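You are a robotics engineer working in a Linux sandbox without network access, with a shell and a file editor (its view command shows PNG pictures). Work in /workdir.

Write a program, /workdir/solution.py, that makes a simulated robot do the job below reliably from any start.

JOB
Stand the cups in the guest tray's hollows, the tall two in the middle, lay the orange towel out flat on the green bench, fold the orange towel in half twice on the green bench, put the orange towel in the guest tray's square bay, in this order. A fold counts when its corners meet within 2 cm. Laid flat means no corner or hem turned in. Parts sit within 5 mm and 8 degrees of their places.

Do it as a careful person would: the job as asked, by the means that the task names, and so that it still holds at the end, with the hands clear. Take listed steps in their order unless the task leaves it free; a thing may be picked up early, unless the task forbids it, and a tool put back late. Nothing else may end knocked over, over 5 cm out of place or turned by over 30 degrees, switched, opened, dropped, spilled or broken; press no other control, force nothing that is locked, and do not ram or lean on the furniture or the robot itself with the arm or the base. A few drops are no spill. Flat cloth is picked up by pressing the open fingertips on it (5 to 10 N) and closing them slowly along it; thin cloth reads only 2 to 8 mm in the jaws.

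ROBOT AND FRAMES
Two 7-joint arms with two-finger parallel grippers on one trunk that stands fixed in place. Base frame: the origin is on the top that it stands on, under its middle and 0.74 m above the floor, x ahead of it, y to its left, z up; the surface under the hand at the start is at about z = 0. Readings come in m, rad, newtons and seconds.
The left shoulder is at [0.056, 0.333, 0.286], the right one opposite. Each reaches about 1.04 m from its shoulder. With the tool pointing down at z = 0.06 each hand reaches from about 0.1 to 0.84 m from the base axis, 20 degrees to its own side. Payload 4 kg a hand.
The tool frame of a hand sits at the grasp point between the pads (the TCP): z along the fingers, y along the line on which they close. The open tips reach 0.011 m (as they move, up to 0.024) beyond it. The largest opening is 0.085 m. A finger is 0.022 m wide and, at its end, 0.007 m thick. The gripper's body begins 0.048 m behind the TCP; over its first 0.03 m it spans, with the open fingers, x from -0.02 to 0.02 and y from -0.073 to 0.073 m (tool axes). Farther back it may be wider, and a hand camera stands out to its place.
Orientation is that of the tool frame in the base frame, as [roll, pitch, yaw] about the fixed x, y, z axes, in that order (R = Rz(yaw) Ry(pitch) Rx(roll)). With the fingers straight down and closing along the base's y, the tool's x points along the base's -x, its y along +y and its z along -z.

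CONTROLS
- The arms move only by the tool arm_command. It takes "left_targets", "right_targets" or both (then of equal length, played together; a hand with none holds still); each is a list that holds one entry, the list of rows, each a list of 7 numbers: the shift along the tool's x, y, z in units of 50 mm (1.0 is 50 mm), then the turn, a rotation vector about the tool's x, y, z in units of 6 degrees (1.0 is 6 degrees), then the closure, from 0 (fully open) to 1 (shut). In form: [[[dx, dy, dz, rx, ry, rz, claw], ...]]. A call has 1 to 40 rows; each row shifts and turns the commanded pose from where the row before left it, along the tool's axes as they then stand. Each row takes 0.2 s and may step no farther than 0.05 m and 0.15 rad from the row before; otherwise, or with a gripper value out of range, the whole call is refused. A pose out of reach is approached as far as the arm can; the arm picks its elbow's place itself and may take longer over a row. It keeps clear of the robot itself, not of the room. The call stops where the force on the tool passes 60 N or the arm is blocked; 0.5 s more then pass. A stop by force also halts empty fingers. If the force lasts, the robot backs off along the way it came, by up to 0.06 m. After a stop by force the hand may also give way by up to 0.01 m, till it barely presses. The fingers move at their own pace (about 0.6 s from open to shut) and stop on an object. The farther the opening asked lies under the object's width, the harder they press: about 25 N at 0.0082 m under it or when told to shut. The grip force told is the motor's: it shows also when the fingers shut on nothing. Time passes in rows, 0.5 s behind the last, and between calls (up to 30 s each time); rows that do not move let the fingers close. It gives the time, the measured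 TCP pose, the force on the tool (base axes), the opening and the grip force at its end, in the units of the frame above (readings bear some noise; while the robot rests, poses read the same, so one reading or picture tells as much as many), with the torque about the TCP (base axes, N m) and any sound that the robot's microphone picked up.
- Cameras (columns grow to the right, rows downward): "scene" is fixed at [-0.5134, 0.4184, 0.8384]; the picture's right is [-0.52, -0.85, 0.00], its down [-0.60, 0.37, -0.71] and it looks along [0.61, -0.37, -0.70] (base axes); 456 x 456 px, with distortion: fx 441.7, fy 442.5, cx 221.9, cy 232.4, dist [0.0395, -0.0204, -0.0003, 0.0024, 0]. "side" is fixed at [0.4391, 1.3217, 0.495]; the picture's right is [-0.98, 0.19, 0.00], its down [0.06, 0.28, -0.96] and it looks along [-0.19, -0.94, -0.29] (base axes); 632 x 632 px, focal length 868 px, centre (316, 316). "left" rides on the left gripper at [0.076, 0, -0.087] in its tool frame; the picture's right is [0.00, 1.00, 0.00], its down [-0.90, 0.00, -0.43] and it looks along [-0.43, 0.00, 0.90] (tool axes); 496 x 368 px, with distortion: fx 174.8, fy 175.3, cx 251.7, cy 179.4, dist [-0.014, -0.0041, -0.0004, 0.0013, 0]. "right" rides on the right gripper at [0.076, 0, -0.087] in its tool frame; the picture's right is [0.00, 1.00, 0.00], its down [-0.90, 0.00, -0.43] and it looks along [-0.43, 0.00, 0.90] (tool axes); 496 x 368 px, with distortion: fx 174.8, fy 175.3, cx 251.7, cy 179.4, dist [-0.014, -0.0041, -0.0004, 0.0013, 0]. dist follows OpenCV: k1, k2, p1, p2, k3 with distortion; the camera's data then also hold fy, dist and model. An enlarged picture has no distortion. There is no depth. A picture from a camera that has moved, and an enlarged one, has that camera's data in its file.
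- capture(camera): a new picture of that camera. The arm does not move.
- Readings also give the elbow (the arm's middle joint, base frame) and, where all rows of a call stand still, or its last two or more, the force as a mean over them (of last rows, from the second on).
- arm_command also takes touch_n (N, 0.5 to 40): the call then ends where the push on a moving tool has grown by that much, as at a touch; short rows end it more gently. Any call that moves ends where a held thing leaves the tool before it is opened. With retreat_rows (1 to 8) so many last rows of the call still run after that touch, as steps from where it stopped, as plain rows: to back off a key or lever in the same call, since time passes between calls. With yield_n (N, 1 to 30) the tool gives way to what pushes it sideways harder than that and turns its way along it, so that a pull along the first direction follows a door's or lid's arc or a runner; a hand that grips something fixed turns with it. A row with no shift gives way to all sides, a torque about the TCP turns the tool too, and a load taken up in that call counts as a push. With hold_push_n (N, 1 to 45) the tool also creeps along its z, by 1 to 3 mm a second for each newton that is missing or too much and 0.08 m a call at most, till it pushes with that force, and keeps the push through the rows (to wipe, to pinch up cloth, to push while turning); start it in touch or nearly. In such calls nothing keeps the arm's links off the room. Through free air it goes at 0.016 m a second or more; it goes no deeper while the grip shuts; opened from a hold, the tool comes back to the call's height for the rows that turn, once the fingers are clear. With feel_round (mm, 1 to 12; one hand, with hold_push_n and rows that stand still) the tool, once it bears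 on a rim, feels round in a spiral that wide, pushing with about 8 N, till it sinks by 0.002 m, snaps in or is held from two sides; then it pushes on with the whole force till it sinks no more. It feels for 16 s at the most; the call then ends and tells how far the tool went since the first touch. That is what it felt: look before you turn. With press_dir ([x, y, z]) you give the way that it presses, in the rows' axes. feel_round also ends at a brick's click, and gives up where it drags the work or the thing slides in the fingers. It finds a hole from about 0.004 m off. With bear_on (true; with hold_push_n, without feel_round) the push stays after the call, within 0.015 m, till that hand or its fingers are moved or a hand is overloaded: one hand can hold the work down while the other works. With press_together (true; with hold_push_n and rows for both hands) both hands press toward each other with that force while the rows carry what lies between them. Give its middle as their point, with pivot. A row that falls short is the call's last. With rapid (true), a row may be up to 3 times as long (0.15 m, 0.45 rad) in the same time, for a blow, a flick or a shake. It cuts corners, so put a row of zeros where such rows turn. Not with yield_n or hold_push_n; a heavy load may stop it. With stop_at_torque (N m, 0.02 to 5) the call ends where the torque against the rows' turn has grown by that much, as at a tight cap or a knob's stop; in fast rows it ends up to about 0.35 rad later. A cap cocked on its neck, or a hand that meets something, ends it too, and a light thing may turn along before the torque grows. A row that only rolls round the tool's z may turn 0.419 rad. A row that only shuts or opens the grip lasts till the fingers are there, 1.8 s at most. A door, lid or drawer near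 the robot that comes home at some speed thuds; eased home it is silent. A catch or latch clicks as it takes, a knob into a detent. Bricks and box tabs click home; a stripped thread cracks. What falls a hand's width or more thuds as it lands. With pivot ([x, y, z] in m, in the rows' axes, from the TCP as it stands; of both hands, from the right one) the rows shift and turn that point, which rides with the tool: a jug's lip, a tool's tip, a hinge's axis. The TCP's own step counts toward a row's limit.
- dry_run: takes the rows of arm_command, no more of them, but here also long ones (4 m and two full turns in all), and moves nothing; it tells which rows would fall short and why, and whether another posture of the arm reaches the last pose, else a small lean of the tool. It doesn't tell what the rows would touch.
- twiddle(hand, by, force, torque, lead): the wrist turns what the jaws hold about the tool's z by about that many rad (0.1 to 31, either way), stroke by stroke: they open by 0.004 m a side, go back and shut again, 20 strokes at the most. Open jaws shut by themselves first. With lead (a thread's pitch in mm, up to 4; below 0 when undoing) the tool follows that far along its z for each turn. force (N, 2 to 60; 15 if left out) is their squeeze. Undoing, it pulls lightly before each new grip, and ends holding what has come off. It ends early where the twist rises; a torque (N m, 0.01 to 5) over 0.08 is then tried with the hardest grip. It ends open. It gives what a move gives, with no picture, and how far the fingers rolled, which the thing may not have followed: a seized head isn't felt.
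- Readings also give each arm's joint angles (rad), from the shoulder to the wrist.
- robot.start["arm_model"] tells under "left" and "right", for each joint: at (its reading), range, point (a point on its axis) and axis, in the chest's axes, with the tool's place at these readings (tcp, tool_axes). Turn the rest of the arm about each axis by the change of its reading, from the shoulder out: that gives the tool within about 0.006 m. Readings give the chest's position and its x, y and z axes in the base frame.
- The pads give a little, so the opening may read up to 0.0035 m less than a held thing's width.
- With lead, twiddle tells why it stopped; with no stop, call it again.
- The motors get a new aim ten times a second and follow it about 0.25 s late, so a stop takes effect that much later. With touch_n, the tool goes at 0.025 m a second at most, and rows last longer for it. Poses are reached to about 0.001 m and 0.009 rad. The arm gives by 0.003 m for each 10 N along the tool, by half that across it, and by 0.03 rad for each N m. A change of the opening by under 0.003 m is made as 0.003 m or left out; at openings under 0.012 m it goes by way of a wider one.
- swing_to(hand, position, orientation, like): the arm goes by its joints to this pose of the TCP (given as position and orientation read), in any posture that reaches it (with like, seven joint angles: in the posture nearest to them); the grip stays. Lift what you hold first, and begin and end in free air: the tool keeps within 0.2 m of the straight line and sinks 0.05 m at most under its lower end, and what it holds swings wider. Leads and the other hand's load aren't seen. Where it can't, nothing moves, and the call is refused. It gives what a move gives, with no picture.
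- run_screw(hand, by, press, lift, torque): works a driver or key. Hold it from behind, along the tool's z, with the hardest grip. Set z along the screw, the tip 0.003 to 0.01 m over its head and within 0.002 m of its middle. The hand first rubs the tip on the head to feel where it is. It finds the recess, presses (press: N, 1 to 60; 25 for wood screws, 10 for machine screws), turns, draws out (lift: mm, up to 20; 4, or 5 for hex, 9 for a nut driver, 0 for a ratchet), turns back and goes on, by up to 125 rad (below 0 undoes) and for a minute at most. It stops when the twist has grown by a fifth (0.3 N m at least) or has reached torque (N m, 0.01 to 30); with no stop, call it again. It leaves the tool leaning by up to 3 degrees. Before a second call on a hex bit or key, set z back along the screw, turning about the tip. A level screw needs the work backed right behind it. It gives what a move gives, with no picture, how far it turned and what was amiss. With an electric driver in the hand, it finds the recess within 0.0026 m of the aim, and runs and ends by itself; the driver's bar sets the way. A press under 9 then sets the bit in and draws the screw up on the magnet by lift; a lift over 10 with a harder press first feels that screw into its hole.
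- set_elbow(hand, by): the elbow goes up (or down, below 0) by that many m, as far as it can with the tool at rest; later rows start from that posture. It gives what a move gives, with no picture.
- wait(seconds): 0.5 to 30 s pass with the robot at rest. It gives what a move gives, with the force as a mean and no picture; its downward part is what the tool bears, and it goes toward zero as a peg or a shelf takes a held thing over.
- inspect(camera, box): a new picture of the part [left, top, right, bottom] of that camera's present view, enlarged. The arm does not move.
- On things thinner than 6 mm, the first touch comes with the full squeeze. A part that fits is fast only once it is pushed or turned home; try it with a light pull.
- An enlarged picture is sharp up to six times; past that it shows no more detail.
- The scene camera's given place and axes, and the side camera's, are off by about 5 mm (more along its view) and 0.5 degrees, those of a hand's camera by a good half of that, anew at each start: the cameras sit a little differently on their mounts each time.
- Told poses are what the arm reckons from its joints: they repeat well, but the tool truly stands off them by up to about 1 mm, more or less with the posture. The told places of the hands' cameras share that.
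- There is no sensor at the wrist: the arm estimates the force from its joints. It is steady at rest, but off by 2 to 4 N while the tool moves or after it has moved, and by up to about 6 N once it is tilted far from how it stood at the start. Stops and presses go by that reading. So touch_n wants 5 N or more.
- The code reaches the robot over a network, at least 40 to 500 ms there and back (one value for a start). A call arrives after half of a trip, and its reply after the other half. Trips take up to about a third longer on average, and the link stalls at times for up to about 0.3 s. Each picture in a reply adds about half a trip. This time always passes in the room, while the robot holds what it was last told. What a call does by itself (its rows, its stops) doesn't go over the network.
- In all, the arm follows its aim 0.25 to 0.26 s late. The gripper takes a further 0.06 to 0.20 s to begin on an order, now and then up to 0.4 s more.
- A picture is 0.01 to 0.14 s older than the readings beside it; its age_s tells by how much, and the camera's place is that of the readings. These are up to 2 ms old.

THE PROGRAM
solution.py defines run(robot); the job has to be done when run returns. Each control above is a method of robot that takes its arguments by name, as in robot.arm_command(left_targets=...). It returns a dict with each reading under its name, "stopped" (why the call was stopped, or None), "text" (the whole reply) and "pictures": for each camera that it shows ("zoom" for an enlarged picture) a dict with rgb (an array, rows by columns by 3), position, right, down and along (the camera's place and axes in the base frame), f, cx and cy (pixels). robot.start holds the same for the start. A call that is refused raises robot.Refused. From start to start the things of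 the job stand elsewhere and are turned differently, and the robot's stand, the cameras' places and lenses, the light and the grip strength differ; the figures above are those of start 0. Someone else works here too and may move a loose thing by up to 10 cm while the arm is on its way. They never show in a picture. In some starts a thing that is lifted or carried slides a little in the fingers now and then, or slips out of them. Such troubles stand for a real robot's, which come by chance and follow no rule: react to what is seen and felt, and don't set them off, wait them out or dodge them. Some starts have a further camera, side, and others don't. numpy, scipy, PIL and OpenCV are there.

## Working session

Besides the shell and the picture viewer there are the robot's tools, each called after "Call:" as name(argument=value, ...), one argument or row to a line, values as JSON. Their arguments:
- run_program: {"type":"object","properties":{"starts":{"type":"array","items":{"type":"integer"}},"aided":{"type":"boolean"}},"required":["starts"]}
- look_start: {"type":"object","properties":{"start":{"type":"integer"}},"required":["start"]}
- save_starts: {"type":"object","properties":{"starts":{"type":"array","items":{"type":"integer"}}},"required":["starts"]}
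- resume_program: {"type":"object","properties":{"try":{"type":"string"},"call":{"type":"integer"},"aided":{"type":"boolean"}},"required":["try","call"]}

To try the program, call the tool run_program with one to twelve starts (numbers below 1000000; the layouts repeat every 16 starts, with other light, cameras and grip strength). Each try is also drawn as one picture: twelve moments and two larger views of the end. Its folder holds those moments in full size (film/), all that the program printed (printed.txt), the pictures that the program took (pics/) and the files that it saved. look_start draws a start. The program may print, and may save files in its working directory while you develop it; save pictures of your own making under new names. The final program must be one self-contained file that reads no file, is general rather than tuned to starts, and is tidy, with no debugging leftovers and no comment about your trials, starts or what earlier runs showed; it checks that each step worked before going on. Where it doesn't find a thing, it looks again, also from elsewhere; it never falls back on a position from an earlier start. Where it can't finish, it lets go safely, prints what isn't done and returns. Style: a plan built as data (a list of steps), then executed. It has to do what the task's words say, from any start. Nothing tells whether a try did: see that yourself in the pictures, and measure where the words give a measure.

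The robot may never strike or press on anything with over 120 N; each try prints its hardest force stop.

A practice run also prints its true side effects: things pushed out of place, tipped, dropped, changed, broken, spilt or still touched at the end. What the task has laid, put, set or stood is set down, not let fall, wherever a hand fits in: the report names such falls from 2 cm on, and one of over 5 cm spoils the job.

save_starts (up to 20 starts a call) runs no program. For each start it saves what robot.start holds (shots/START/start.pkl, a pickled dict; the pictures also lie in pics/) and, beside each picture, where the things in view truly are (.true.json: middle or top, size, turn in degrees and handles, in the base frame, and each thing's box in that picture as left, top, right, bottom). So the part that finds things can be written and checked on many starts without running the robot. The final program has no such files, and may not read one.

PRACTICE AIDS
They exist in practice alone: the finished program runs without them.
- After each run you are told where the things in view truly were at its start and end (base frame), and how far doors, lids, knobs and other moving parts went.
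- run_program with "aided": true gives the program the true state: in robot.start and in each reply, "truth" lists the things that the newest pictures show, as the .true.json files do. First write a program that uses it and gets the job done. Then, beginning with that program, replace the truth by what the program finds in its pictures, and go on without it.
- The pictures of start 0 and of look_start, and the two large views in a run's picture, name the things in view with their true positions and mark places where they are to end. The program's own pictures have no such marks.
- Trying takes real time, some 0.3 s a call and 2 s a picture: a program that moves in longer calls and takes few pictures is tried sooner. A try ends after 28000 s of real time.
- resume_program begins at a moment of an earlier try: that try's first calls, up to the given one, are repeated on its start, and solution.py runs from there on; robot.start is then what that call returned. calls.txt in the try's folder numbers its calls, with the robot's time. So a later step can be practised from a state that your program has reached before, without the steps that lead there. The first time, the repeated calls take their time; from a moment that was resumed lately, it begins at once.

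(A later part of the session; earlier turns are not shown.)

View /workdir/tmp/m.png

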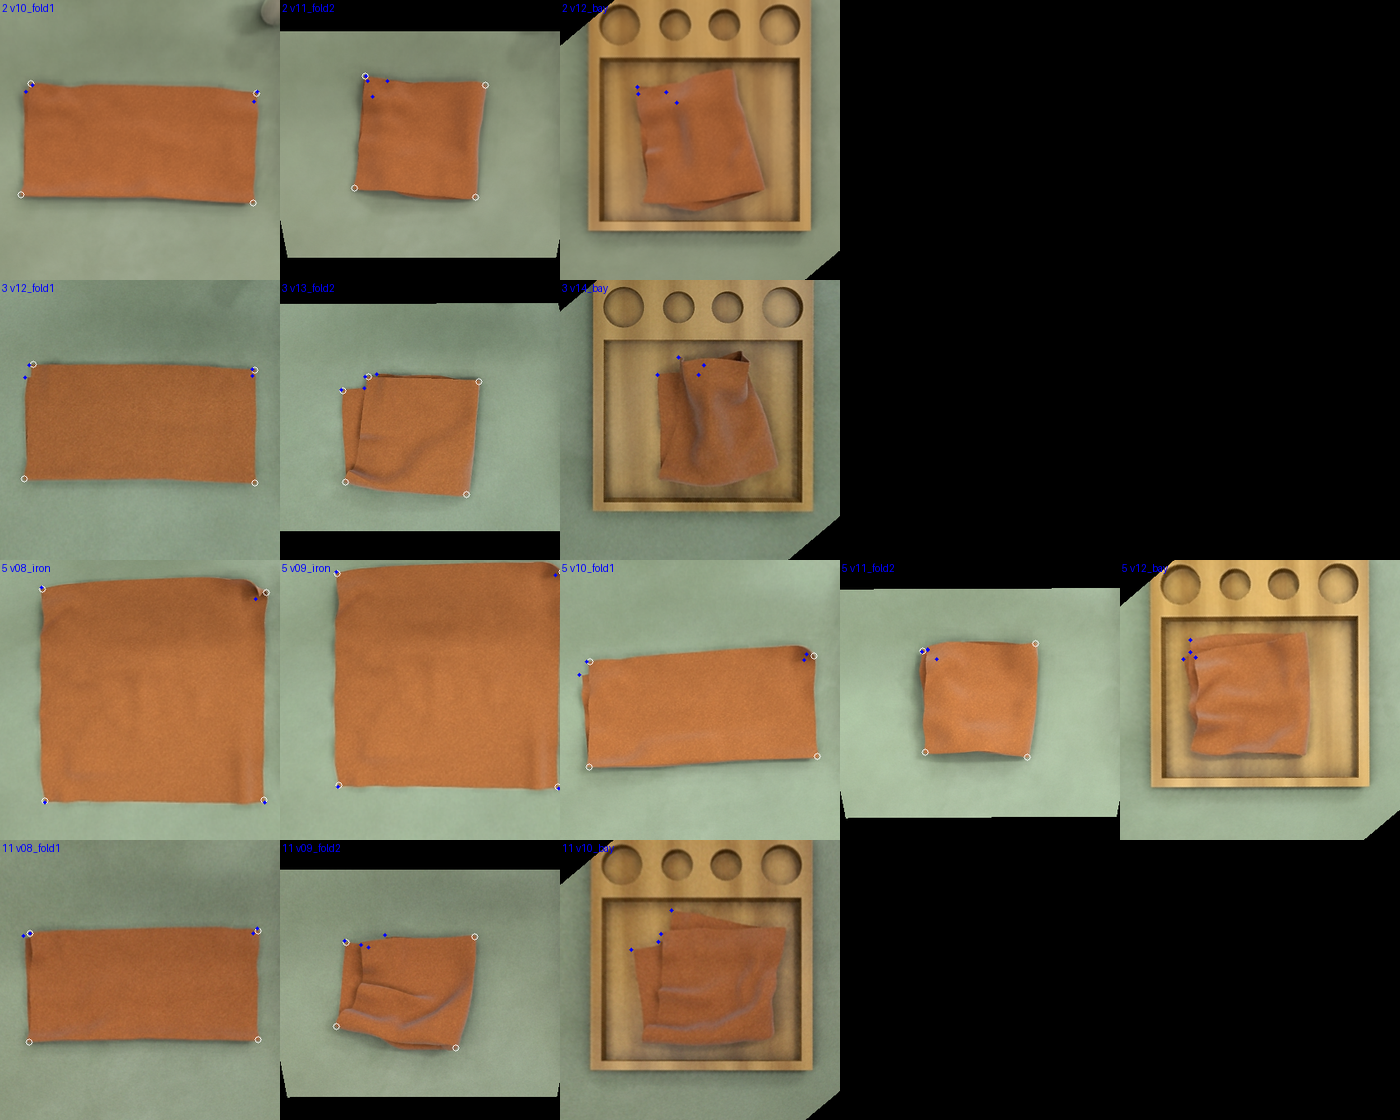

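```bash
cd /workdir && ls -la . src dev runs | head -150 && cat src/10_core.py
```

```text
.:
total 76
drwxr-xr-x 10 agent agent  4096 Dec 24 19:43 .
drwxr-xr-x 22 root  root   4096 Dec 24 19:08 ..
drwxr-xr-x  2 agent agent  4096 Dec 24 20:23 __pycache__
drwxr-xr-x  2 agent agent  4096 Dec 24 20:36 dev
drwxr-xr-x  2 agent agent  4096 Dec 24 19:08 pics
drwxr-xr-x 53 agent agent  4096 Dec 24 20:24 runs
drwxr-xr-x 18 agent agent  4096 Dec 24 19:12 shots
-rw-r--r--  1 agent agent 34335 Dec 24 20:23 solution.py
drwxr-xr-x  2 agent agent  4096 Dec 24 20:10 src
drwxr-xr-x  3 agent agent  4096 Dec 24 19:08 start0
drwxr-xr-x  4 agent agent  4096 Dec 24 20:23 tmp

dev:
total 124
drwxr-xr-x  2 agent agent  4096 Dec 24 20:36 .
drwxr-xr-x 10 agent agent  4096 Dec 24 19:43 ..
-rw-r--r--  1 agent agent 13749 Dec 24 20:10 core_v1.py
-rw-r--r--  1 agent agent  1777 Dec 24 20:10 devhead.py
-rw-r--r--  1 agent agent  1092 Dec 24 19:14 e1.py
-rw-r--r--  1 agent agent   505 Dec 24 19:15 e2.py
-rw-r--r--  1 agent agent  1146 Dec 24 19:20 e3.py
-rw-r--r--  1 agent agent  1535 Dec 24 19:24 e4.py
-rw-r--r--  1 agent agent  1254 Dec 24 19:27 e5.py
-rw-r--r--  1 agent agent  6691 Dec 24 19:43 e6.py
-rw-r--r--  1 agent agent  4842 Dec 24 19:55 e6lib.py
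-rw-r--r--  1 agent agent  2600 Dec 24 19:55 e7.py
-rw-r--r--  1 agent agent  7667 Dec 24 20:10 e8.py
-rw-r--r--  1 agent agent  8240 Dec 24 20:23 e9.py
-rw-r--r--  1 agent agent  2228 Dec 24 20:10 fake.py
-rw-r--r--  1 agent agent   640 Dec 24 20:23 fk.py
-rw-r--r--  1 agent agent  5324 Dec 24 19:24 lib0.py
-rwxr-xr-x  1 agent agent   121 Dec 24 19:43 mk.sh
-rw-r--r--  1 agent agent   660 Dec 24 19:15 mont.py
-rw-r--r--  1 agent agent  1051 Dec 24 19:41 off1.py
-rw-r--r--  1 agent agent   714 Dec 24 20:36 seq.py
-rw-r--r--  1 agent agent  1232 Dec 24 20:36 sum9.py

runs:
total 212
drwxr-xr-x 53 agent agent 4096 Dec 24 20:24 .
drwxr-xr-x 10 agent agent 4096 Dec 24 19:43 ..
drwxr-xr-x  4 agent agent 4096 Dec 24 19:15 002_start0
drwxr-xr-x  4 agent agent 4096 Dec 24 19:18 003_start0
drwxr-xr-x  4 agent agent 4096 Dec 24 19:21 004_start0
drwxr-xr-x  4 agent agent 4096 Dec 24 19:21 004_start1
drwxr-xr-x  4 agent agent 4096 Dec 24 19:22 004_start2
drwxr-xr-x  4 agent agent 4096 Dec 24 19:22 004_start3
drwxr-xr-x  4 agent agent 4096 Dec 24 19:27 005_start0
drwxr-xr-x  4 agent agent 4096 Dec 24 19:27 005_start1
drwxr-xr-x  4 agent agent 4096 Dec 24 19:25 005_start2
drwxr-xr-x  4 agent agent 4096 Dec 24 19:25 005_start3
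drwxr-xr-x  4 agent agent 4096 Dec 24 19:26 005_start4
drwxr-xr-x  4 agent agent 4096 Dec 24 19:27 005_start5
drwxr-xr-x  4 agent agent 4096 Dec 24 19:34 006_start4
drwxr-xr-x  4 agent agent 4096 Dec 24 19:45 007_start0
drwxr-xr-x  4 agent agent 4096 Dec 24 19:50 007_start1
drwxr-xr-x  4 agent agent 4096 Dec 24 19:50 007_start10
drwxr-xr-x  4 agent agent 4096 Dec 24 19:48 007_start11
drwxr-xr-x  4 agent agent 4096 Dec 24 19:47 007_start2
drwxr-xr-x  4 agent agent 4096 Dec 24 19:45 007_start3
drwxr-xr-x  4 agent agent 4096 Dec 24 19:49 007_start4
drwxr-xr-x  4 agent agent 4096 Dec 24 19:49 007_start5
drwxr-xr-x  4 agent agent 4096 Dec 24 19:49 007_start6
drwxr-xr-x  4 agent agent 4096 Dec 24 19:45 007_start7
drwxr-xr-x  4 agent agent 4096 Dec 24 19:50 007_start8
drwxr-xr-x  4 agent agent 4096 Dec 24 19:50 007_start9
drwxr-xr-x  4 agent agent 4096 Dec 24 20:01 008_start1
drwxr-xr-x  4 agent agent 4096 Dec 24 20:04 009_start9
drwxr-xr-x  4 agent agent 4096 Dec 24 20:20 010_start0
drwxr-xr-x  4 agent agent 4096 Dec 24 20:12 010_start1
drwxr-xr-x  4 agent agent 4096 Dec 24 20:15 010_start10
drwxr-xr-x  4 agent agent 4096 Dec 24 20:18 010_start13
drwxr-xr-x  4 agent agent 4096 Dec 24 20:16 010_start2
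drwxr-xr-x  4 agent agent 4096 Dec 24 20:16 010_start3
drwxr-xr-x  4 agent agent 4096 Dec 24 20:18 010_start4
drwxr-xr-x  4 agent agent 4096 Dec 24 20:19 010_start5
drwxr-xr-x  4 agent agent 4096 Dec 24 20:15 010_start6
drwxr-xr-x  4 agent agent 4096 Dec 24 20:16 010_start7
drwxr-xr-x  4 agent agent 4096 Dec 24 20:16 010_start8
drwxr-xr-x  4 agent agent 4096 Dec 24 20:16 010_start9
drwxr-xr-x  4 agent agent 4096 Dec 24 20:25 011_start0
drwxr-xr-x  4 agent agent 4096 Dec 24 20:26 011_start1
drwxr-xr-x  4 agent agent 4096 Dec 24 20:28 011_start10
drwxr-xr-x  4 agent agent 4096 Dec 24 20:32 011_start11
drwxr-xr-x  4 agent agent 4096 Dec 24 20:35 011_start2
drwxr-xr-x  4 agent agent 4096 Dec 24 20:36 011_start3
drwxr-xr-x  4 agent agent 4096 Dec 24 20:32 011_start4
drwxr-xr-x  4 agent agent 4096 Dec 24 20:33 011_start5
drwxr-xr-x  4 agent agent 4096 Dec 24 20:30 011_start6
drwxr-xr-x  4 agent agent 4096 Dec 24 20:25 011_start7
drwxr-xr-x  4 agent agent 4096 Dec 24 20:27 011_start8
drwxr-xr-x  4 agent agent 4096 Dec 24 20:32 011_start9

src:
total 40
drwxr-xr-x  2 agent agent  4096 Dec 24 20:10 .
drwxr-xr-x 10 agent agent  4096 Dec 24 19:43 ..
-rw-r--r--  1 agent agent 17104 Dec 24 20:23 10_core.py
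-rw-r--r--  1 agent agent  5019 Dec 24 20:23 30_outline.py
-rw-r--r--  1 agent agent  2195 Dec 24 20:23 40_cloth.py
"""Sets out a guest tray: cups into its hollows, the towel laid flat, folded twice and put in its bay."""
from dataclasses import astuple, dataclass, replace
from itertools import permutations

import cv2
import numpy as np
from scipy import ndimage
from scipy.optimize import least_squares
from scipy.spatial.transform import Rotation

HANDS = ("left", "right")
SIDE = {"left": 1.0, "right": -1.0}

# The robot (m, rad).
MAX_OPENING = 0.085
WRIST_TO_TCP = 0.31
WRIST_RANGE = (0.255, 0.72)          # distance from shoulder to wrist at which an arm moves freely
TURN_RANGE = (0.15, 6.1)             # heading from the arm's own bearing, toward its own side
ELBOW_SWING = 0.45                   # twist of the forearm from which on the elbow counts as swung out
FAR_LIMIT = 0.64                     # the hands and their cameras keep short of this x where they can
LEANS = np.radians([0, 3, -3, 6, -6, 9, -9, 12, -12, 15, -15, 18, -18])
FINGERS_DOWN = np.diag([-1.0, 1.0, -1.0])
CAMERA_PLACE = np.array([0.076, 0.0, -0.087])
HAND_BALLS = np.array([[0, 0.05, -0.065, 0.025], [0, -0.05, -0.065, 0.025], [*CAMERA_PLACE, 0.035]]
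                      + [[0, 0, -back, 0.05] for back in (0.11, 0.17, 0.24, 0.31)])
CAMERA_AXES = np.array([[0.0, 1.0, 0.0], [-0.9026, 0.0, -0.4305], [-0.4305, 0.0, 0.9026]]).T


class Trouble(Exception):
    """A move or a step that did not work out."""


def unit(v):
    return np.asarray(v, float) / np.linalg.norm(v)


def dist(a, b):
    return float(np.linalg.norm(np.asarray(a) - np.asarray(b)))


def bearing(v):
    return float(np.arctan2(v[1], v[0]))


def toward(angle):
    return np.array([np.cos(angle), np.sin(angle)])


def leftward(v):
    return np.array([-v[1], v[0]])


def wrap(angle, period=2 * np.pi):
    return (angle + period / 2) % period - period / 2


def at_height(xy, z):
    xy = np.asarray(xy, float)
    return np.concatenate([xy, np.full(xy.shape[:-1] + (1,), z)], axis=-1)


def tip_reach(opening):
    """How far the fingertips stand beyond the TCP at this opening."""
    return 0.0238 - 0.0128 * (opening / MAX_OPENING) ** 3


# ---------------------------------------------------------------- moving

@dataclass(frozen=True)
class Pose:
    """A hand with its fingers down, by the place of its fingertips. The camera looks toward `heading` and
    the jaws close across it; `lean` carries the wrist toward the heading and `roll` to the right of it."""
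    xy: np.ndarray
    z: float
    heading: float = 0.0
    opening: float = MAX_OPENING
    lean: float = 0.0
    roll: float = 0.0

    @property
    def axes(self):
        return Rotation.from_euler("ZYX", [self.heading, self.lean, self.roll]).as_matrix() @ FINGERS_DOWN

    @property
    def position(self):
        """Where the TCP is."""
        return at_height(self.xy, self.z) - tip_reach(self.opening) * self.axes[:, 2]

    def but(self, **changes):
        return replace(self, **changes)

    def shifted(self, by=(0.0, 0.0), up=0.0):
        return replace(self, xy=self.xy + np.asarray(by), z=self.z + up)

    def turned(self, halves):
        """The same grip, with the hand turned by so many half turns."""
        sign = -1 if halves % 2 else 1
        return replace(self, heading=self.heading + halves * np.pi, lean=sign * self.lean, roll=sign * self.roll)

    def farthest(self):
        return (self.position[0] + HAND_BALLS[:, :3] @ self.axes[0] + HAND_BALLS[:, 3]).max()

    def gap_to(self, other):
        """The room between this hand and the other one."""
        mine, theirs = (p.position + HAND_BALLS[:, :3] @ p.axes.T for p in (self, other))
        return (np.linalg.norm(mine[:, None] - theirs, axis=-1) - HAND_BALLS[:, 3] - HAND_BALLS[:, 3:]).min()

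    def blend(self, other, f):
        return Pose(*[(1 - f) * np.asarray(a) + f * np.asarray(b) for a, b in zip(astuple(self), astuple(other))])


class Rig:
    """The robot's arms, and the left hand's camera."""

    def __init__(self, robot):
        self.robot = robot
        self.state = dict(robot.start)
        chest = np.array(self.state["chest position"])
        self.shoulder = {h: np.array([0.06, 0.33 * SIDE[h], 0.0]) + chest for h in HANDS}
        self.lens = robot.start["pictures"].get("left")
        self.mount = np.zeros(6)
        self.aim, self.pose = {}, {}
        for h in HANDS:
            self._take_reading(h, min(self.width(h), MAX_OPENING))

    def measured(self, hand):
        return (np.array(self.state[hand + "_position"], float),
                Rotation.from_euler("xyz", self.state[hand + "_orientation"]).as_matrix())

    def width(self, hand):
        return self.state[hand + "_width"]

    def force(self, hand):
        return np.array(self.state[hand + "_force"], float)

    def read_pose(self, hand):
        return self._pose_at(hand, self.pose[hand].opening)

    def _pose_at(self, hand, opening):
        position, axes = self.measured(hand)
        heading, lean, roll = Rotation.from_matrix(axes @ FINGERS_DOWN).as_euler("ZYX")
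        tips = position + tip_reach(opening) * axes[:, 2]
        wound = bearing(position - self.shoulder[hand]) + SIDE[hand] * (np.pi - self.state[hand + "_joint angles"][6])
        return Pose(tips[:2], tips[2], wound + wrap(heading - wound), opening, lean, roll)

    def _take_reading(self, hand, opening):
        self.aim[hand], self.pose[hand] = self.measured(hand), self._pose_at(hand, opening)

    def wrist_offset(self, hand, pose):
        return pose.position - WRIST_TO_TCP * pose.axes[:, 2] - self.shoulder[hand]

    def wrist_turn(self, hand, pose):
        return SIDE[hand] * (pose.heading - bearing(self.wrist_offset(hand, pose)))

    def reaches(self, hand, pose):
        return (WRIST_RANGE[0] <= np.linalg.norm(self.wrist_offset(hand, pose)) <= WRIST_RANGE[1]
                and TURN_RANGE[0] <= self.wrist_turn(hand, pose) <= TURN_RANGE[1])

    def leaned(self, hand, pose):
        """This pose with the least lean at which the arm reaches it, or None."""
        tries = (pose.but(lean=pose.lean + lean) for lean in LEANS)
        return next((p for p in tries if self.reaches(hand, p)), None)

    def fit(self, hand, way):
        """These poses, turned by half turns and leaned so that the arm reaches them all, or None."""
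        best, least = None, np.inf
        for halves in range(-3, 4):
            poses = [p.turned(halves) for p in way]
            if not all(-0.5 < self.wrist_turn(hand, p) < 7 for p in poses):
                continue
            poses = [self.leaned(hand, p) for p in poses]
            if all(poses):
                far_side = max(p.farthest() for p in poses) - FAR_LIMIT
                cost = (max(abs(p.lean) for p in poses) + 20 * max(far_side, 0)
                        + 0.02 * abs(poses[0].heading - self.pose[hand].heading))
                if cost < least:
                    best, least = poses, cost
        return best

    def _poses(self, ways, step):
        poses = {h: [self.pose[h]] for h in ways}
        for goals in zip(*ways.values()):
            legs = [(poses[h][-1], goal) for h, goal in zip(ways, goals)]
            count = max(max(dist(a.position, b.position) / step,
                            dist((a.heading, a.lean, a.roll), (b.heading, b.lean, b.roll)) / 0.125) for a, b in legs)
            count = max(1, int(np.ceil(count - 1e-6)))
            for h, (a, b) in zip(ways, legs):
                poses[h] += [a.blend(b, (i + 1) / count) for i in range(count)]
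        return {h: p[1:] for h, p in poses.items()}

    def _rows(self, hand, poses):
        position, axes = self.aim[hand]
        rows = []
        for pose in poses:
            shift = axes.T @ (pose.position - position) / 0.05
            turn = Rotation.from_matrix(axes.T @ pose.axes).as_rotvec() / np.radians(6)
            claw = np.clip(1 - pose.opening / MAX_OPENING, 0, 1)
            rows.append([float(v) for v in (*shift, *turn, claw)])
            position, axes = pose.position, pose.axes
        return [rows]

    def call(self, control, **arguments):
        try:
            reply = getattr(self.robot, control)(**arguments)
        except self.robot.Refused as refusal:
            raise Trouble(f"{control} was refused ({refusal})")
        self.state.update(reply)
        note_reply(self, control, reply)  # DEV
        return reply

    def move(self, ways, step=0.04, pressing=False, **options):
        """Take each hand through its list of poses, together. Returns True where a touch or a lost
        load ended the move early; raises Trouble where an arm was blocked or fell short."""
        poses = self._poses(ways, step)
        for first in range(0, len(next(iter(poses.values()))), 40):
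            part = {h: p[first:first + 40] for h, p in poses.items()}
            reply = self.call("arm_command", **{h + "_targets": self._rows(h, p) for h, p in part.items()}, **options)
            astray = max(dist(self.measured(h)[0], p[-1].position) for h, p in part.items()) > 0.012
            for h, p in part.items():
                if reply["stopped"] or astray:
                    self._take_reading(h, p[-1].opening)
                else:
                    self._arrive(h, p[-1], 0.0 if pressing else 0.5)
            if reply["stopped"] and "blocked" not in reply["stopped"]:
                return True
            if reply["stopped"] or astray:
                raise Trouble("an arm did not get to its pose")
        return False

    def _arrive(self, hand, goal, share):
        """Keep track of the pose that the robot aims at, which the next rows start from."""
        position, axes = self.measured(hand)
        lag = Rotation.from_matrix(goal.axes.T @ axes).as_rotvec()
        self.aim[hand] = (goal.position + share * (position - goal.position),
                          goal.axes @ Rotation.from_rotvec(share * lag).as_matrix())
        self.pose[hand] = goal

    def go(self, hand, *poses, **options):
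        return self.move({hand: list(poses)}, **options)

    def round_shoulder(self, hand, start, end, f):
        """The pose at share f of the way from start to end, on a curve round the shoulder."""
        a, b = start.xy - self.shoulder[hand][:2], end.xy - self.shoulder[hand][:2]
        out = (1 - f) * np.linalg.norm(a) + f * np.linalg.norm(b)
        return start.blend(end, f).but(xy=self.shoulder[hand][:2] + out * toward((1 - f) * bearing(a) + f * bearing(b)))

    def travel(self, goals, height=0.11):
        """Take the hands to these poses over everything on the bench."""
        ways = {}
        for h, goal in goals.items():
            start, end = (p.but(z=max(p.z, height)) for p in (self.pose[h], goal))
            ways[h] = [start] + [self.round_shoulder(h, start, end, f) for f in (0.25, 0.5, 0.75, 1.0)] + [goal]
        self.move(ways, step=0.042)
        for h in goals:
            self.raise_elbow(h)

    def raise_elbow(self, hand):
        """Bring the elbow back over the arm if it has swung out."""
        if abs(self.state[hand + "_joint angles"][4]) > ELBOW_SWING:
            self.call("set_elbow", hand=hand, by=0.3)
            self._take_reading(hand, self.pose[hand].opening)

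    def parked(self, hand, heading):
        return Pose(np.array([0.38, 0.48 * SIDE[hand]]), 0.22, SIDE[hand] * np.clip(SIDE[hand] * heading, 0.7, 6.3))

    def park(self, hand):
        goal = self.parked(hand, self.pose[hand].heading)
        if dist(self.pose[hand].position, goal.position) > 0.01:
            self.travel({hand: goal})

    def approach(self, goals):
        """Travel so that the hands do their turning while they are well apart."""
        self.park("right")
        if "right" not in goals:
            return self.travel(goals)
        left = goals.get("left", self.parked("left", self.pose["left"].heading))
        self.travel({"left": left, "right": self.parked("right", goals["right"].heading)})
        self.travel({"right": goals["right"]})

    def unwind(self):
        """Bring both arms to the posture that all moves reckon with: shoulder forward, elbow up."""
        for h in HANDS:
            angles = self.state[h + "_joint angles"]
            if angles[1] < 0 or angles[5] < 0 or max(abs(angles[2]), abs(angles[4])) > 2.2:
                ready = Pose(self.pose[h].xy, 0.3, SIDE[h] * 1.0 + bearing(self.wrist_offset(h, self.pose[h])))
                self.call("swing_to", hand=h, position=ready.position.tolist(), like=[0, 0.4, 0, 1.5, 0, 1.3, np.pi - 1.0],
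                          orientation=Rotation.from_matrix(ready.axes).as_euler("xyz").tolist())
                self._take_reading(h, MAX_OPENING)

    def picture(self):
        return Picture(self.call("capture", camera="left")["pictures"]["left"], self.mount)

    def close_up(self, points):
        """An enlarged picture that holds these points."""
        position, axes = self.measured("left")
        seen = (points - position - axes @ CAMERA_PLACE) @ axes @ CAMERA_AXES
        pixels = [self.lens["cx"], self.lens["cy"]] + self.lens["f"] * seen[:, :2] / np.maximum(seen[:, 2:], 0.02)
        size = np.array(self.lens["rgb"].shape[1::-1])
        low = np.clip(pixels.min(0), 0, size - 40)
        high = np.clip(pixels.max(0), low + 40, size)
        return Picture(self.call("inspect", camera="left", box=[int(v) for v in (*low, *high)])["pictures"]["zoom"], self.mount)


# ---------------------------------------------------------------- pictures

class Picture:
    """A picture with its camera. `mount` corrects the camera's told place (m) and axes (rad)."""

    def __init__(self, data, mount=None):
        self.data = data
        self.rgb = np.asarray(data["rgb"], np.float32)
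        self.axes = np.stack([data["right"], data["down"], data["along"]], axis=1).astype(float)
        self.position = np.array(data["position"], float)
        if mount is not None:
            self.position = self.position + self.axes @ mount[:3]
            self.axes = self.axes @ Rotation.from_rotvec(mount[3:]).as_matrix()
        self.focal = np.array([data["f"], data.get("fy", data["f"])])
        self.centre = np.array([data["cx"], data["cy"]])

    def project(self, points):
        seen = (points - self.position) @ self.axes
        depth = np.maximum(seen[..., 2], 1e-3)
        x, y = np.clip(seen[..., 0] / depth, -2, 2), np.clip(seen[..., 1] / depth, -2, 2)
        if self.data.get("dist") is not None:
            k1, k2, p1, p2, k3 = self.data["dist"]
            r2 = x * x + y * y
            k = 1 + r2 * (k1 + r2 * (k2 + r2 * k3))
            x, y = (x * k + 2 * p1 * x * y + p2 * (r2 + 2 * x * x), y * k + p1 * (r2 + 2 * y * y) + 2 * p2 * x * y)
        return self.centre + self.focal * np.stack([x, y], axis=-1)

    def on_plane(self, pixels, z):
        """Where pixels of an enlarged picture lie at height z."""
        rays = at_height((pixels - self.centre) / self.focal, 1.0) @ self.axes.T
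        return (self.position + rays * ((z - self.position[2]) / rays[..., 2])[..., None])[..., :2]

    def sample(self, points):
        """The colours at a grid of points, and which of these are in the picture."""
        pixels = self.project(points).astype(np.float32)
        inside = np.all((pixels >= 1) & (pixels <= np.array(self.rgb.shape[1::-1]) - 2), axis=-1)
        colours = cv2.remap(self.rgb, pixels[..., 0], pixels[..., 1], cv2.INTER_LINEAR, borderMode=cv2.BORDER_REPLICATE)
        return colours, inside


def redness(rgb):
    return np.log((rgb[..., 0] + 3) / (rgb[..., 1] + 3))


def yellowness(rgb):
    return np.log((rgb[..., 1] + 3) / (rgb[..., 2] + 3))


class TopView:
    """A picture laid out on the plane at height z: rows run along x, columns along y."""

    def __init__(self, picture, centre, half, z, cell=0.001):
        self.picture, self.cell = picture, cell
        self.origin = np.asarray(centre, float) - half
        counts = np.round(2 * np.broadcast_to(half, 2) / cell).astype(int) + 1
        self.grid = self.origin + cell * np.stack(np.indices(counts), axis=-1)
        self.rgb, self.seen = picture.sample(at_height(self.grid, z))
        smooth = cv2.GaussianBlur(self.rgb, (0, 0), 0.8)
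        red, yellow = redness(smooth), yellowness(smooth)
        green = self.seen & (red < 0.08) & (red > -0.25) & (yellow - red > 0.13)
        self.bench = np.median(smooth[green], axis=0) if green.sum() > 200 else np.array([130.0, 140.0, 118.0])
        self.red = red - redness(self.bench)
        self.yellow = yellow - yellowness(self.bench)

    def place(self, cells):
        return self.origin + self.cell * np.asarray(cells, float)

    def value(self, field, xy):
        cells = (np.asarray(xy) - self.origin) / self.cell
        return ndimage.map_coordinates(np.asarray(field, np.float32), np.moveaxis(cells, -1, 0), order=1)


def square(centre, half, z):
    return at_height(centre + half * np.array([[1, 1], [1, -1], [-1, -1], [-1, 1]]), z)


def disc(radius):
    return cv2.getStructuringElement(cv2.MORPH_ELLIPSE, (2 * radius + 1, 2 * radius + 1))


def opened(mask, radius):
    return cv2.morphologyEx(mask.astype(np.uint8), cv2.MORPH_OPEN, disc(radius)) > 0
```

```bash
cd /workdir && cat src/30_outline.py src/40_cloth.py dev/devhead.py dev/mk.sh
```

```text
# ---------------------------------------------------------------- seeing the towel

TOWEL_SIDE = 0.275


class Outline:
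    """The towel's outline on a top view, counter-clockwise in steps of 2 mm."""

    def __init__(self, view, mask):
        self.view, self.mask = view, mask
        self.area = mask.sum() * view.cell ** 2
        self.centre = view.grid[mask].mean(axis=0)
        self.whole = not (ndimage.binary_dilation(mask, iterations=3) & ~ndimage.binary_erosion(view.seen)).any()
        contours, _ = cv2.findContours(mask.astype(np.uint8), cv2.RETR_EXTERNAL, cv2.CHAIN_APPROX_NONE)
        line = view.place(max(contours, key=len)[:, 0, ::-1])
        if cv2.contourArea(line.astype(np.float32), True) < 0:
            line = line[::-1]
        line = ndimage.gaussian_filter1d(line, 1.0, axis=0, mode="wrap")
        line = np.vstack([line, line[:1]])
        run = np.concatenate([[0], np.cumsum(np.linalg.norm(np.diff(line, axis=0), axis=1))])
        self.line = np.stack([np.interp(np.arange(0, run[-1], 0.002), run, line[:, k]) for k in (0, 1)], axis=1)

    def angles(self, steps):
        """The inner angle at each point of the outline, between the points so many steps before and after."""
        ahead, behind = np.roll(self.line, -steps, 0) - self.line, np.roll(self.line, steps, 0) - self.line
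        return (np.arctan2(behind[:, 1], behind[:, 0]) - np.arctan2(ahead[:, 1], ahead[:, 0])) % (2 * np.pi)

    def tips(self):
        """Indices of the points where the outline comes to a tip."""
        angle = (self.angles(7) + self.angles(14)) / 2
        sharpest = ndimage.minimum_filter1d(angle, 21, mode="wrap")
        return np.flatnonzero((angle == sharpest) & (angle < np.radians(140)))

    def inward(self, index):
        near = self.line[np.arange(index - 16, index + 17) % len(self.line)]
        return unit(near.mean(axis=0) - self.line[index])

    def stretch(self, first, last):
        return self.line[np.arange(first, first + (last - first) % len(self.line) + 1) % len(self.line)]

    def cover(self, points):
        return float(self.view.value(self.mask, points).mean())


def find_towel(view, tray=None):
    """The outline of the largest orange patch. Over the tray only a full orange counts, as the wood is near it."""
    strong = opened((view.red > 0.45) & (view.yellow > 0.1) & view.seen, max(1, round(0.004 / view.cell)))
    weak = (view.red > 0.24) & (view.yellow > -0.05) & view.seen
    if tray is not None:
        wood = tray.covers(view.grid, 0.012)
        weak &= ~wood | (ndimage.binary_dilation(strong, disc(max(1, round(0.003 / view.cell)))) & (view.red > 0.42))
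    labels, count = ndimage.label(opened(weak, 1))
    if count == 0:
        return None
    seeds = ndimage.sum(strong, labels, np.arange(1, count + 1)) * view.cell ** 2
    if seeds.max() < 0.003:
        return None
    return Outline(view, ndimage.binary_fill_holes(labels == 1 + np.argmax(seeds)))


def rank_edges(outline):
    """Pairs of tips, likeliest first, that may be the two ends of one hem."""
    tips, angle = outline.tips(), outline.angles(14)
    ranked = []
    for first, last in permutations(tips, 2):
        a, b = outline.line[first], outline.line[last]
        between, span = outline.stretch(first, last), dist(a, b)
        if span < 0.15 or 0.002 * len(between) > 1.6 * span:
            continue
        inward = (between - a) @ leftward(unit(b - a))
        crooked = 0.5 * np.abs(inward).mean() + 2.5 * np.maximum(inward, 0).mean()
        blunt = sum(max(0.0, angle[i] - np.radians(95)) for i in (first, last))
        misfit = max(0.4 * (TOWEL_SIDE - span), 2 * (span - TOWEL_SIDE - 0.008), 0)
        ranked.append((crooked + 0.03 * blunt + misfit, first, last))
    return sorted(ranked)


def fit_quad(outline):
    """The four corners, counter-clockwise, where straight lines along the outline's four sides meet."""
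    corners = cv2.boxPoints(cv2.minAreaRect((1000 * outline.line).astype(np.float32))).astype(float) / 1000
    if cv2.contourArea(corners.astype(np.float32), True) < 0:
        corners = corners[::-1]
    for band in (0.03, 0.012, 0.006):
        sides = []
        for a, b in zip(corners, np.roll(corners, -1, 0)):
            along = (outline.line - a) @ unit(b - a) / dist(a, b)
            near = outline.line[(along > 0.12) & (along < 0.88) & (np.abs((outline.line - a) @ leftward(unit(b - a))) < band)]
            if len(near) < 10:
                near = np.array([a, b])
            dx, dy, x, y = cv2.fitLine((1000 * near).astype(np.float32), cv2.DIST_L1, 0, 0.01, 0.001).ravel()
            sides.append([-dy, dx, (dx * y - dy * x) / 1000])
        sides = np.array(sides, float)
        corners = np.array([np.linalg.lstsq(sides[[k - 1, k], :2], sides[[k - 1, k], 2], rcond=None)[0] for k in range(4)])
    return corners



def corner_lacks(outline, quad):
    """For each corner of the quad, how far short of it the cloth ends."""
    return np.linalg.norm(outline.line[:, None] - quad, axis=-1).min(axis=0)

# ---------------------------------------------------------------- handling cloth

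LAYER = 0.0012                       # thickness of one layer of the towel
PRESS = 0.0026                       # how far under the touch the fingertips aim, for about 7 N


def together(ways, index):
    return {h: way[index] for h, way in ways.items()}


def pinch(rig, grips, stays, layers=1):
    """Press the open fingertips on the cloth and close them along it; gives the hands that then hold it.
    `stays` points to the finger that stays in place, or is zero where both move."""
    rig.approach({h: p.but(z=0.1) for h, p in grips.items()})
    rig.move({h: [p.but(z=0.018 + layers * LAYER), p.but(z=0.006 + layers * LAYER), p.but(z=layers * LAYER - 0.0027)]
              for h, p in grips.items()}, pressing=True)
    ways = {}
    for h, p in grips.items():
        start = p.but(z=rig.read_pose(h).z - PRESS)
        shut = start.shifted(stays[h] * p.opening / 2).but(opening=0.0)
        ways[h] = [start.blend(shut, f) for f in np.linspace(0, 1, 6)] + [shut.shifted(up=up) for up in (0.002, 0.004, 0.01, 0.025)]
    rig.move(ways)
    note('HELD', [rig.width(h) for h in grips]); show(rig, 'pinched')  # DEV
    return [h for h in grips if holds(rig, h, layers)]


def holds(rig, hand, layers=1):
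    return rig.width(hand) > 2 * LAYER * (layers - 0.6)


def smooth_out(rig, openings, stays, layers=1):
    """Let go with the fingertips pressed on the cloth, which draws the pinched ridge flat."""
    ways = {}
    for h, opening in openings.items():
        shut = rig.pose[h].but(z=layers * LAYER - 0.0012)
        apart = shut.shifted(-stays[h] * opening / 2).but(opening=opening)
        ways[h] = [shut.blend(apart, f) for f in np.linspace(0, 1, 5)] + [apart.shifted(up=up) for up in (0.002, 0.02, 0.08)]
    rig.move(ways)
    show(rig, 'released')  # DEV


def inner_fingers(grips):
    """For each hand, the way to its finger that is nearer to the other hand."""
    middle = np.mean([p.xy for p in grips.values()], axis=0)
    across = {h: leftward(toward(p.heading)) for h, p in grips.items()}
    return {h: across[h] * np.sign(across[h] @ (middle - p.xy)) for h, p in grips.items()}

# ---- dev only
import os, time, pickle
def note(*a):
    with open('log.txt','a') as f: print(*[np.round(x,4).tolist() if isinstance(x,np.ndarray) else round(x,4) if isinstance(x,float) else x for x in a],file=f)
def note_reply(rig,control,r):
    if control in('capture','inspect'): return
    ex={k:v for k,v in r.items() if not k.startswith(('left_','right_','chest','left joints','right joints','stopped in')) and k not in('text','t','pictures','truth','stopped')}
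    note('  t',r.get('t'),control[:3],*[f"| {h[0]} {np.round(r[h+'_position'],4).tolist()} F{r[h+'_force']} w{r[h+'_width']} g{r[h+'_gripper_force']} ez{r[h+'_elbow'][2]:.2f} q{np.round(r[h+'_joint angles'],1).tolist()}".replace(', ',',') for h in HANDS],str(r['stopped'] or '')[:90],str(ex or '')[:300])
def true_towel(rig):
    t=[t for t in rig.state.get('truth',[]) if t['name']=='orange towel']; return t[0] if t else None
def show(rig,tag=''):
    t=true_towel(rig)
    if t: note('TOWEL',tag,t['own_corners'],t['lies_open'],t['top_z'])
COUNT=[0]
def save_view(tag,view,marks=(),rig=None,lines=()):
    COUNT[0]+=1
    im=np.ascontiguousarray(np.clip(view.rgb*view.seen[...,None],0,255).astype(np.uint8)[...,::-1])
    px=lambda p:tuple(int(round(v)) for v in ((np.asarray(p[:2])-view.origin)/view.cell)[::-1])
    for p in marks: cv2.circle(im,px(p),4,(255,255,255),1)
    for a,b in lines: cv2.line(im,px(a),px(b),(255,255,0),1)
    t=rig and true_towel(rig)
    if t:
        for p in t['own_corners']: cv2.circle(im,px(p),2,(255,0,0),-1)
    cv2.imwrite(f'v{COUNT[0]:02d}_{tag}.png',im)
    d=dict(view.picture.data); d['truth']=t; d['used']=(view.picture.position,view.picture.axes); d['origin']=view.origin; d['shape']=view.seen.shape
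    pickle.dump(d,open(f'v{COUNT[0]:02d}_{tag}.pkl','wb'))
#!/bin/bash
cd /workdir; cat src/10_core.py dev/devhead.py "$@" > solution.py; python3 -m py_compile solution.py && date
```

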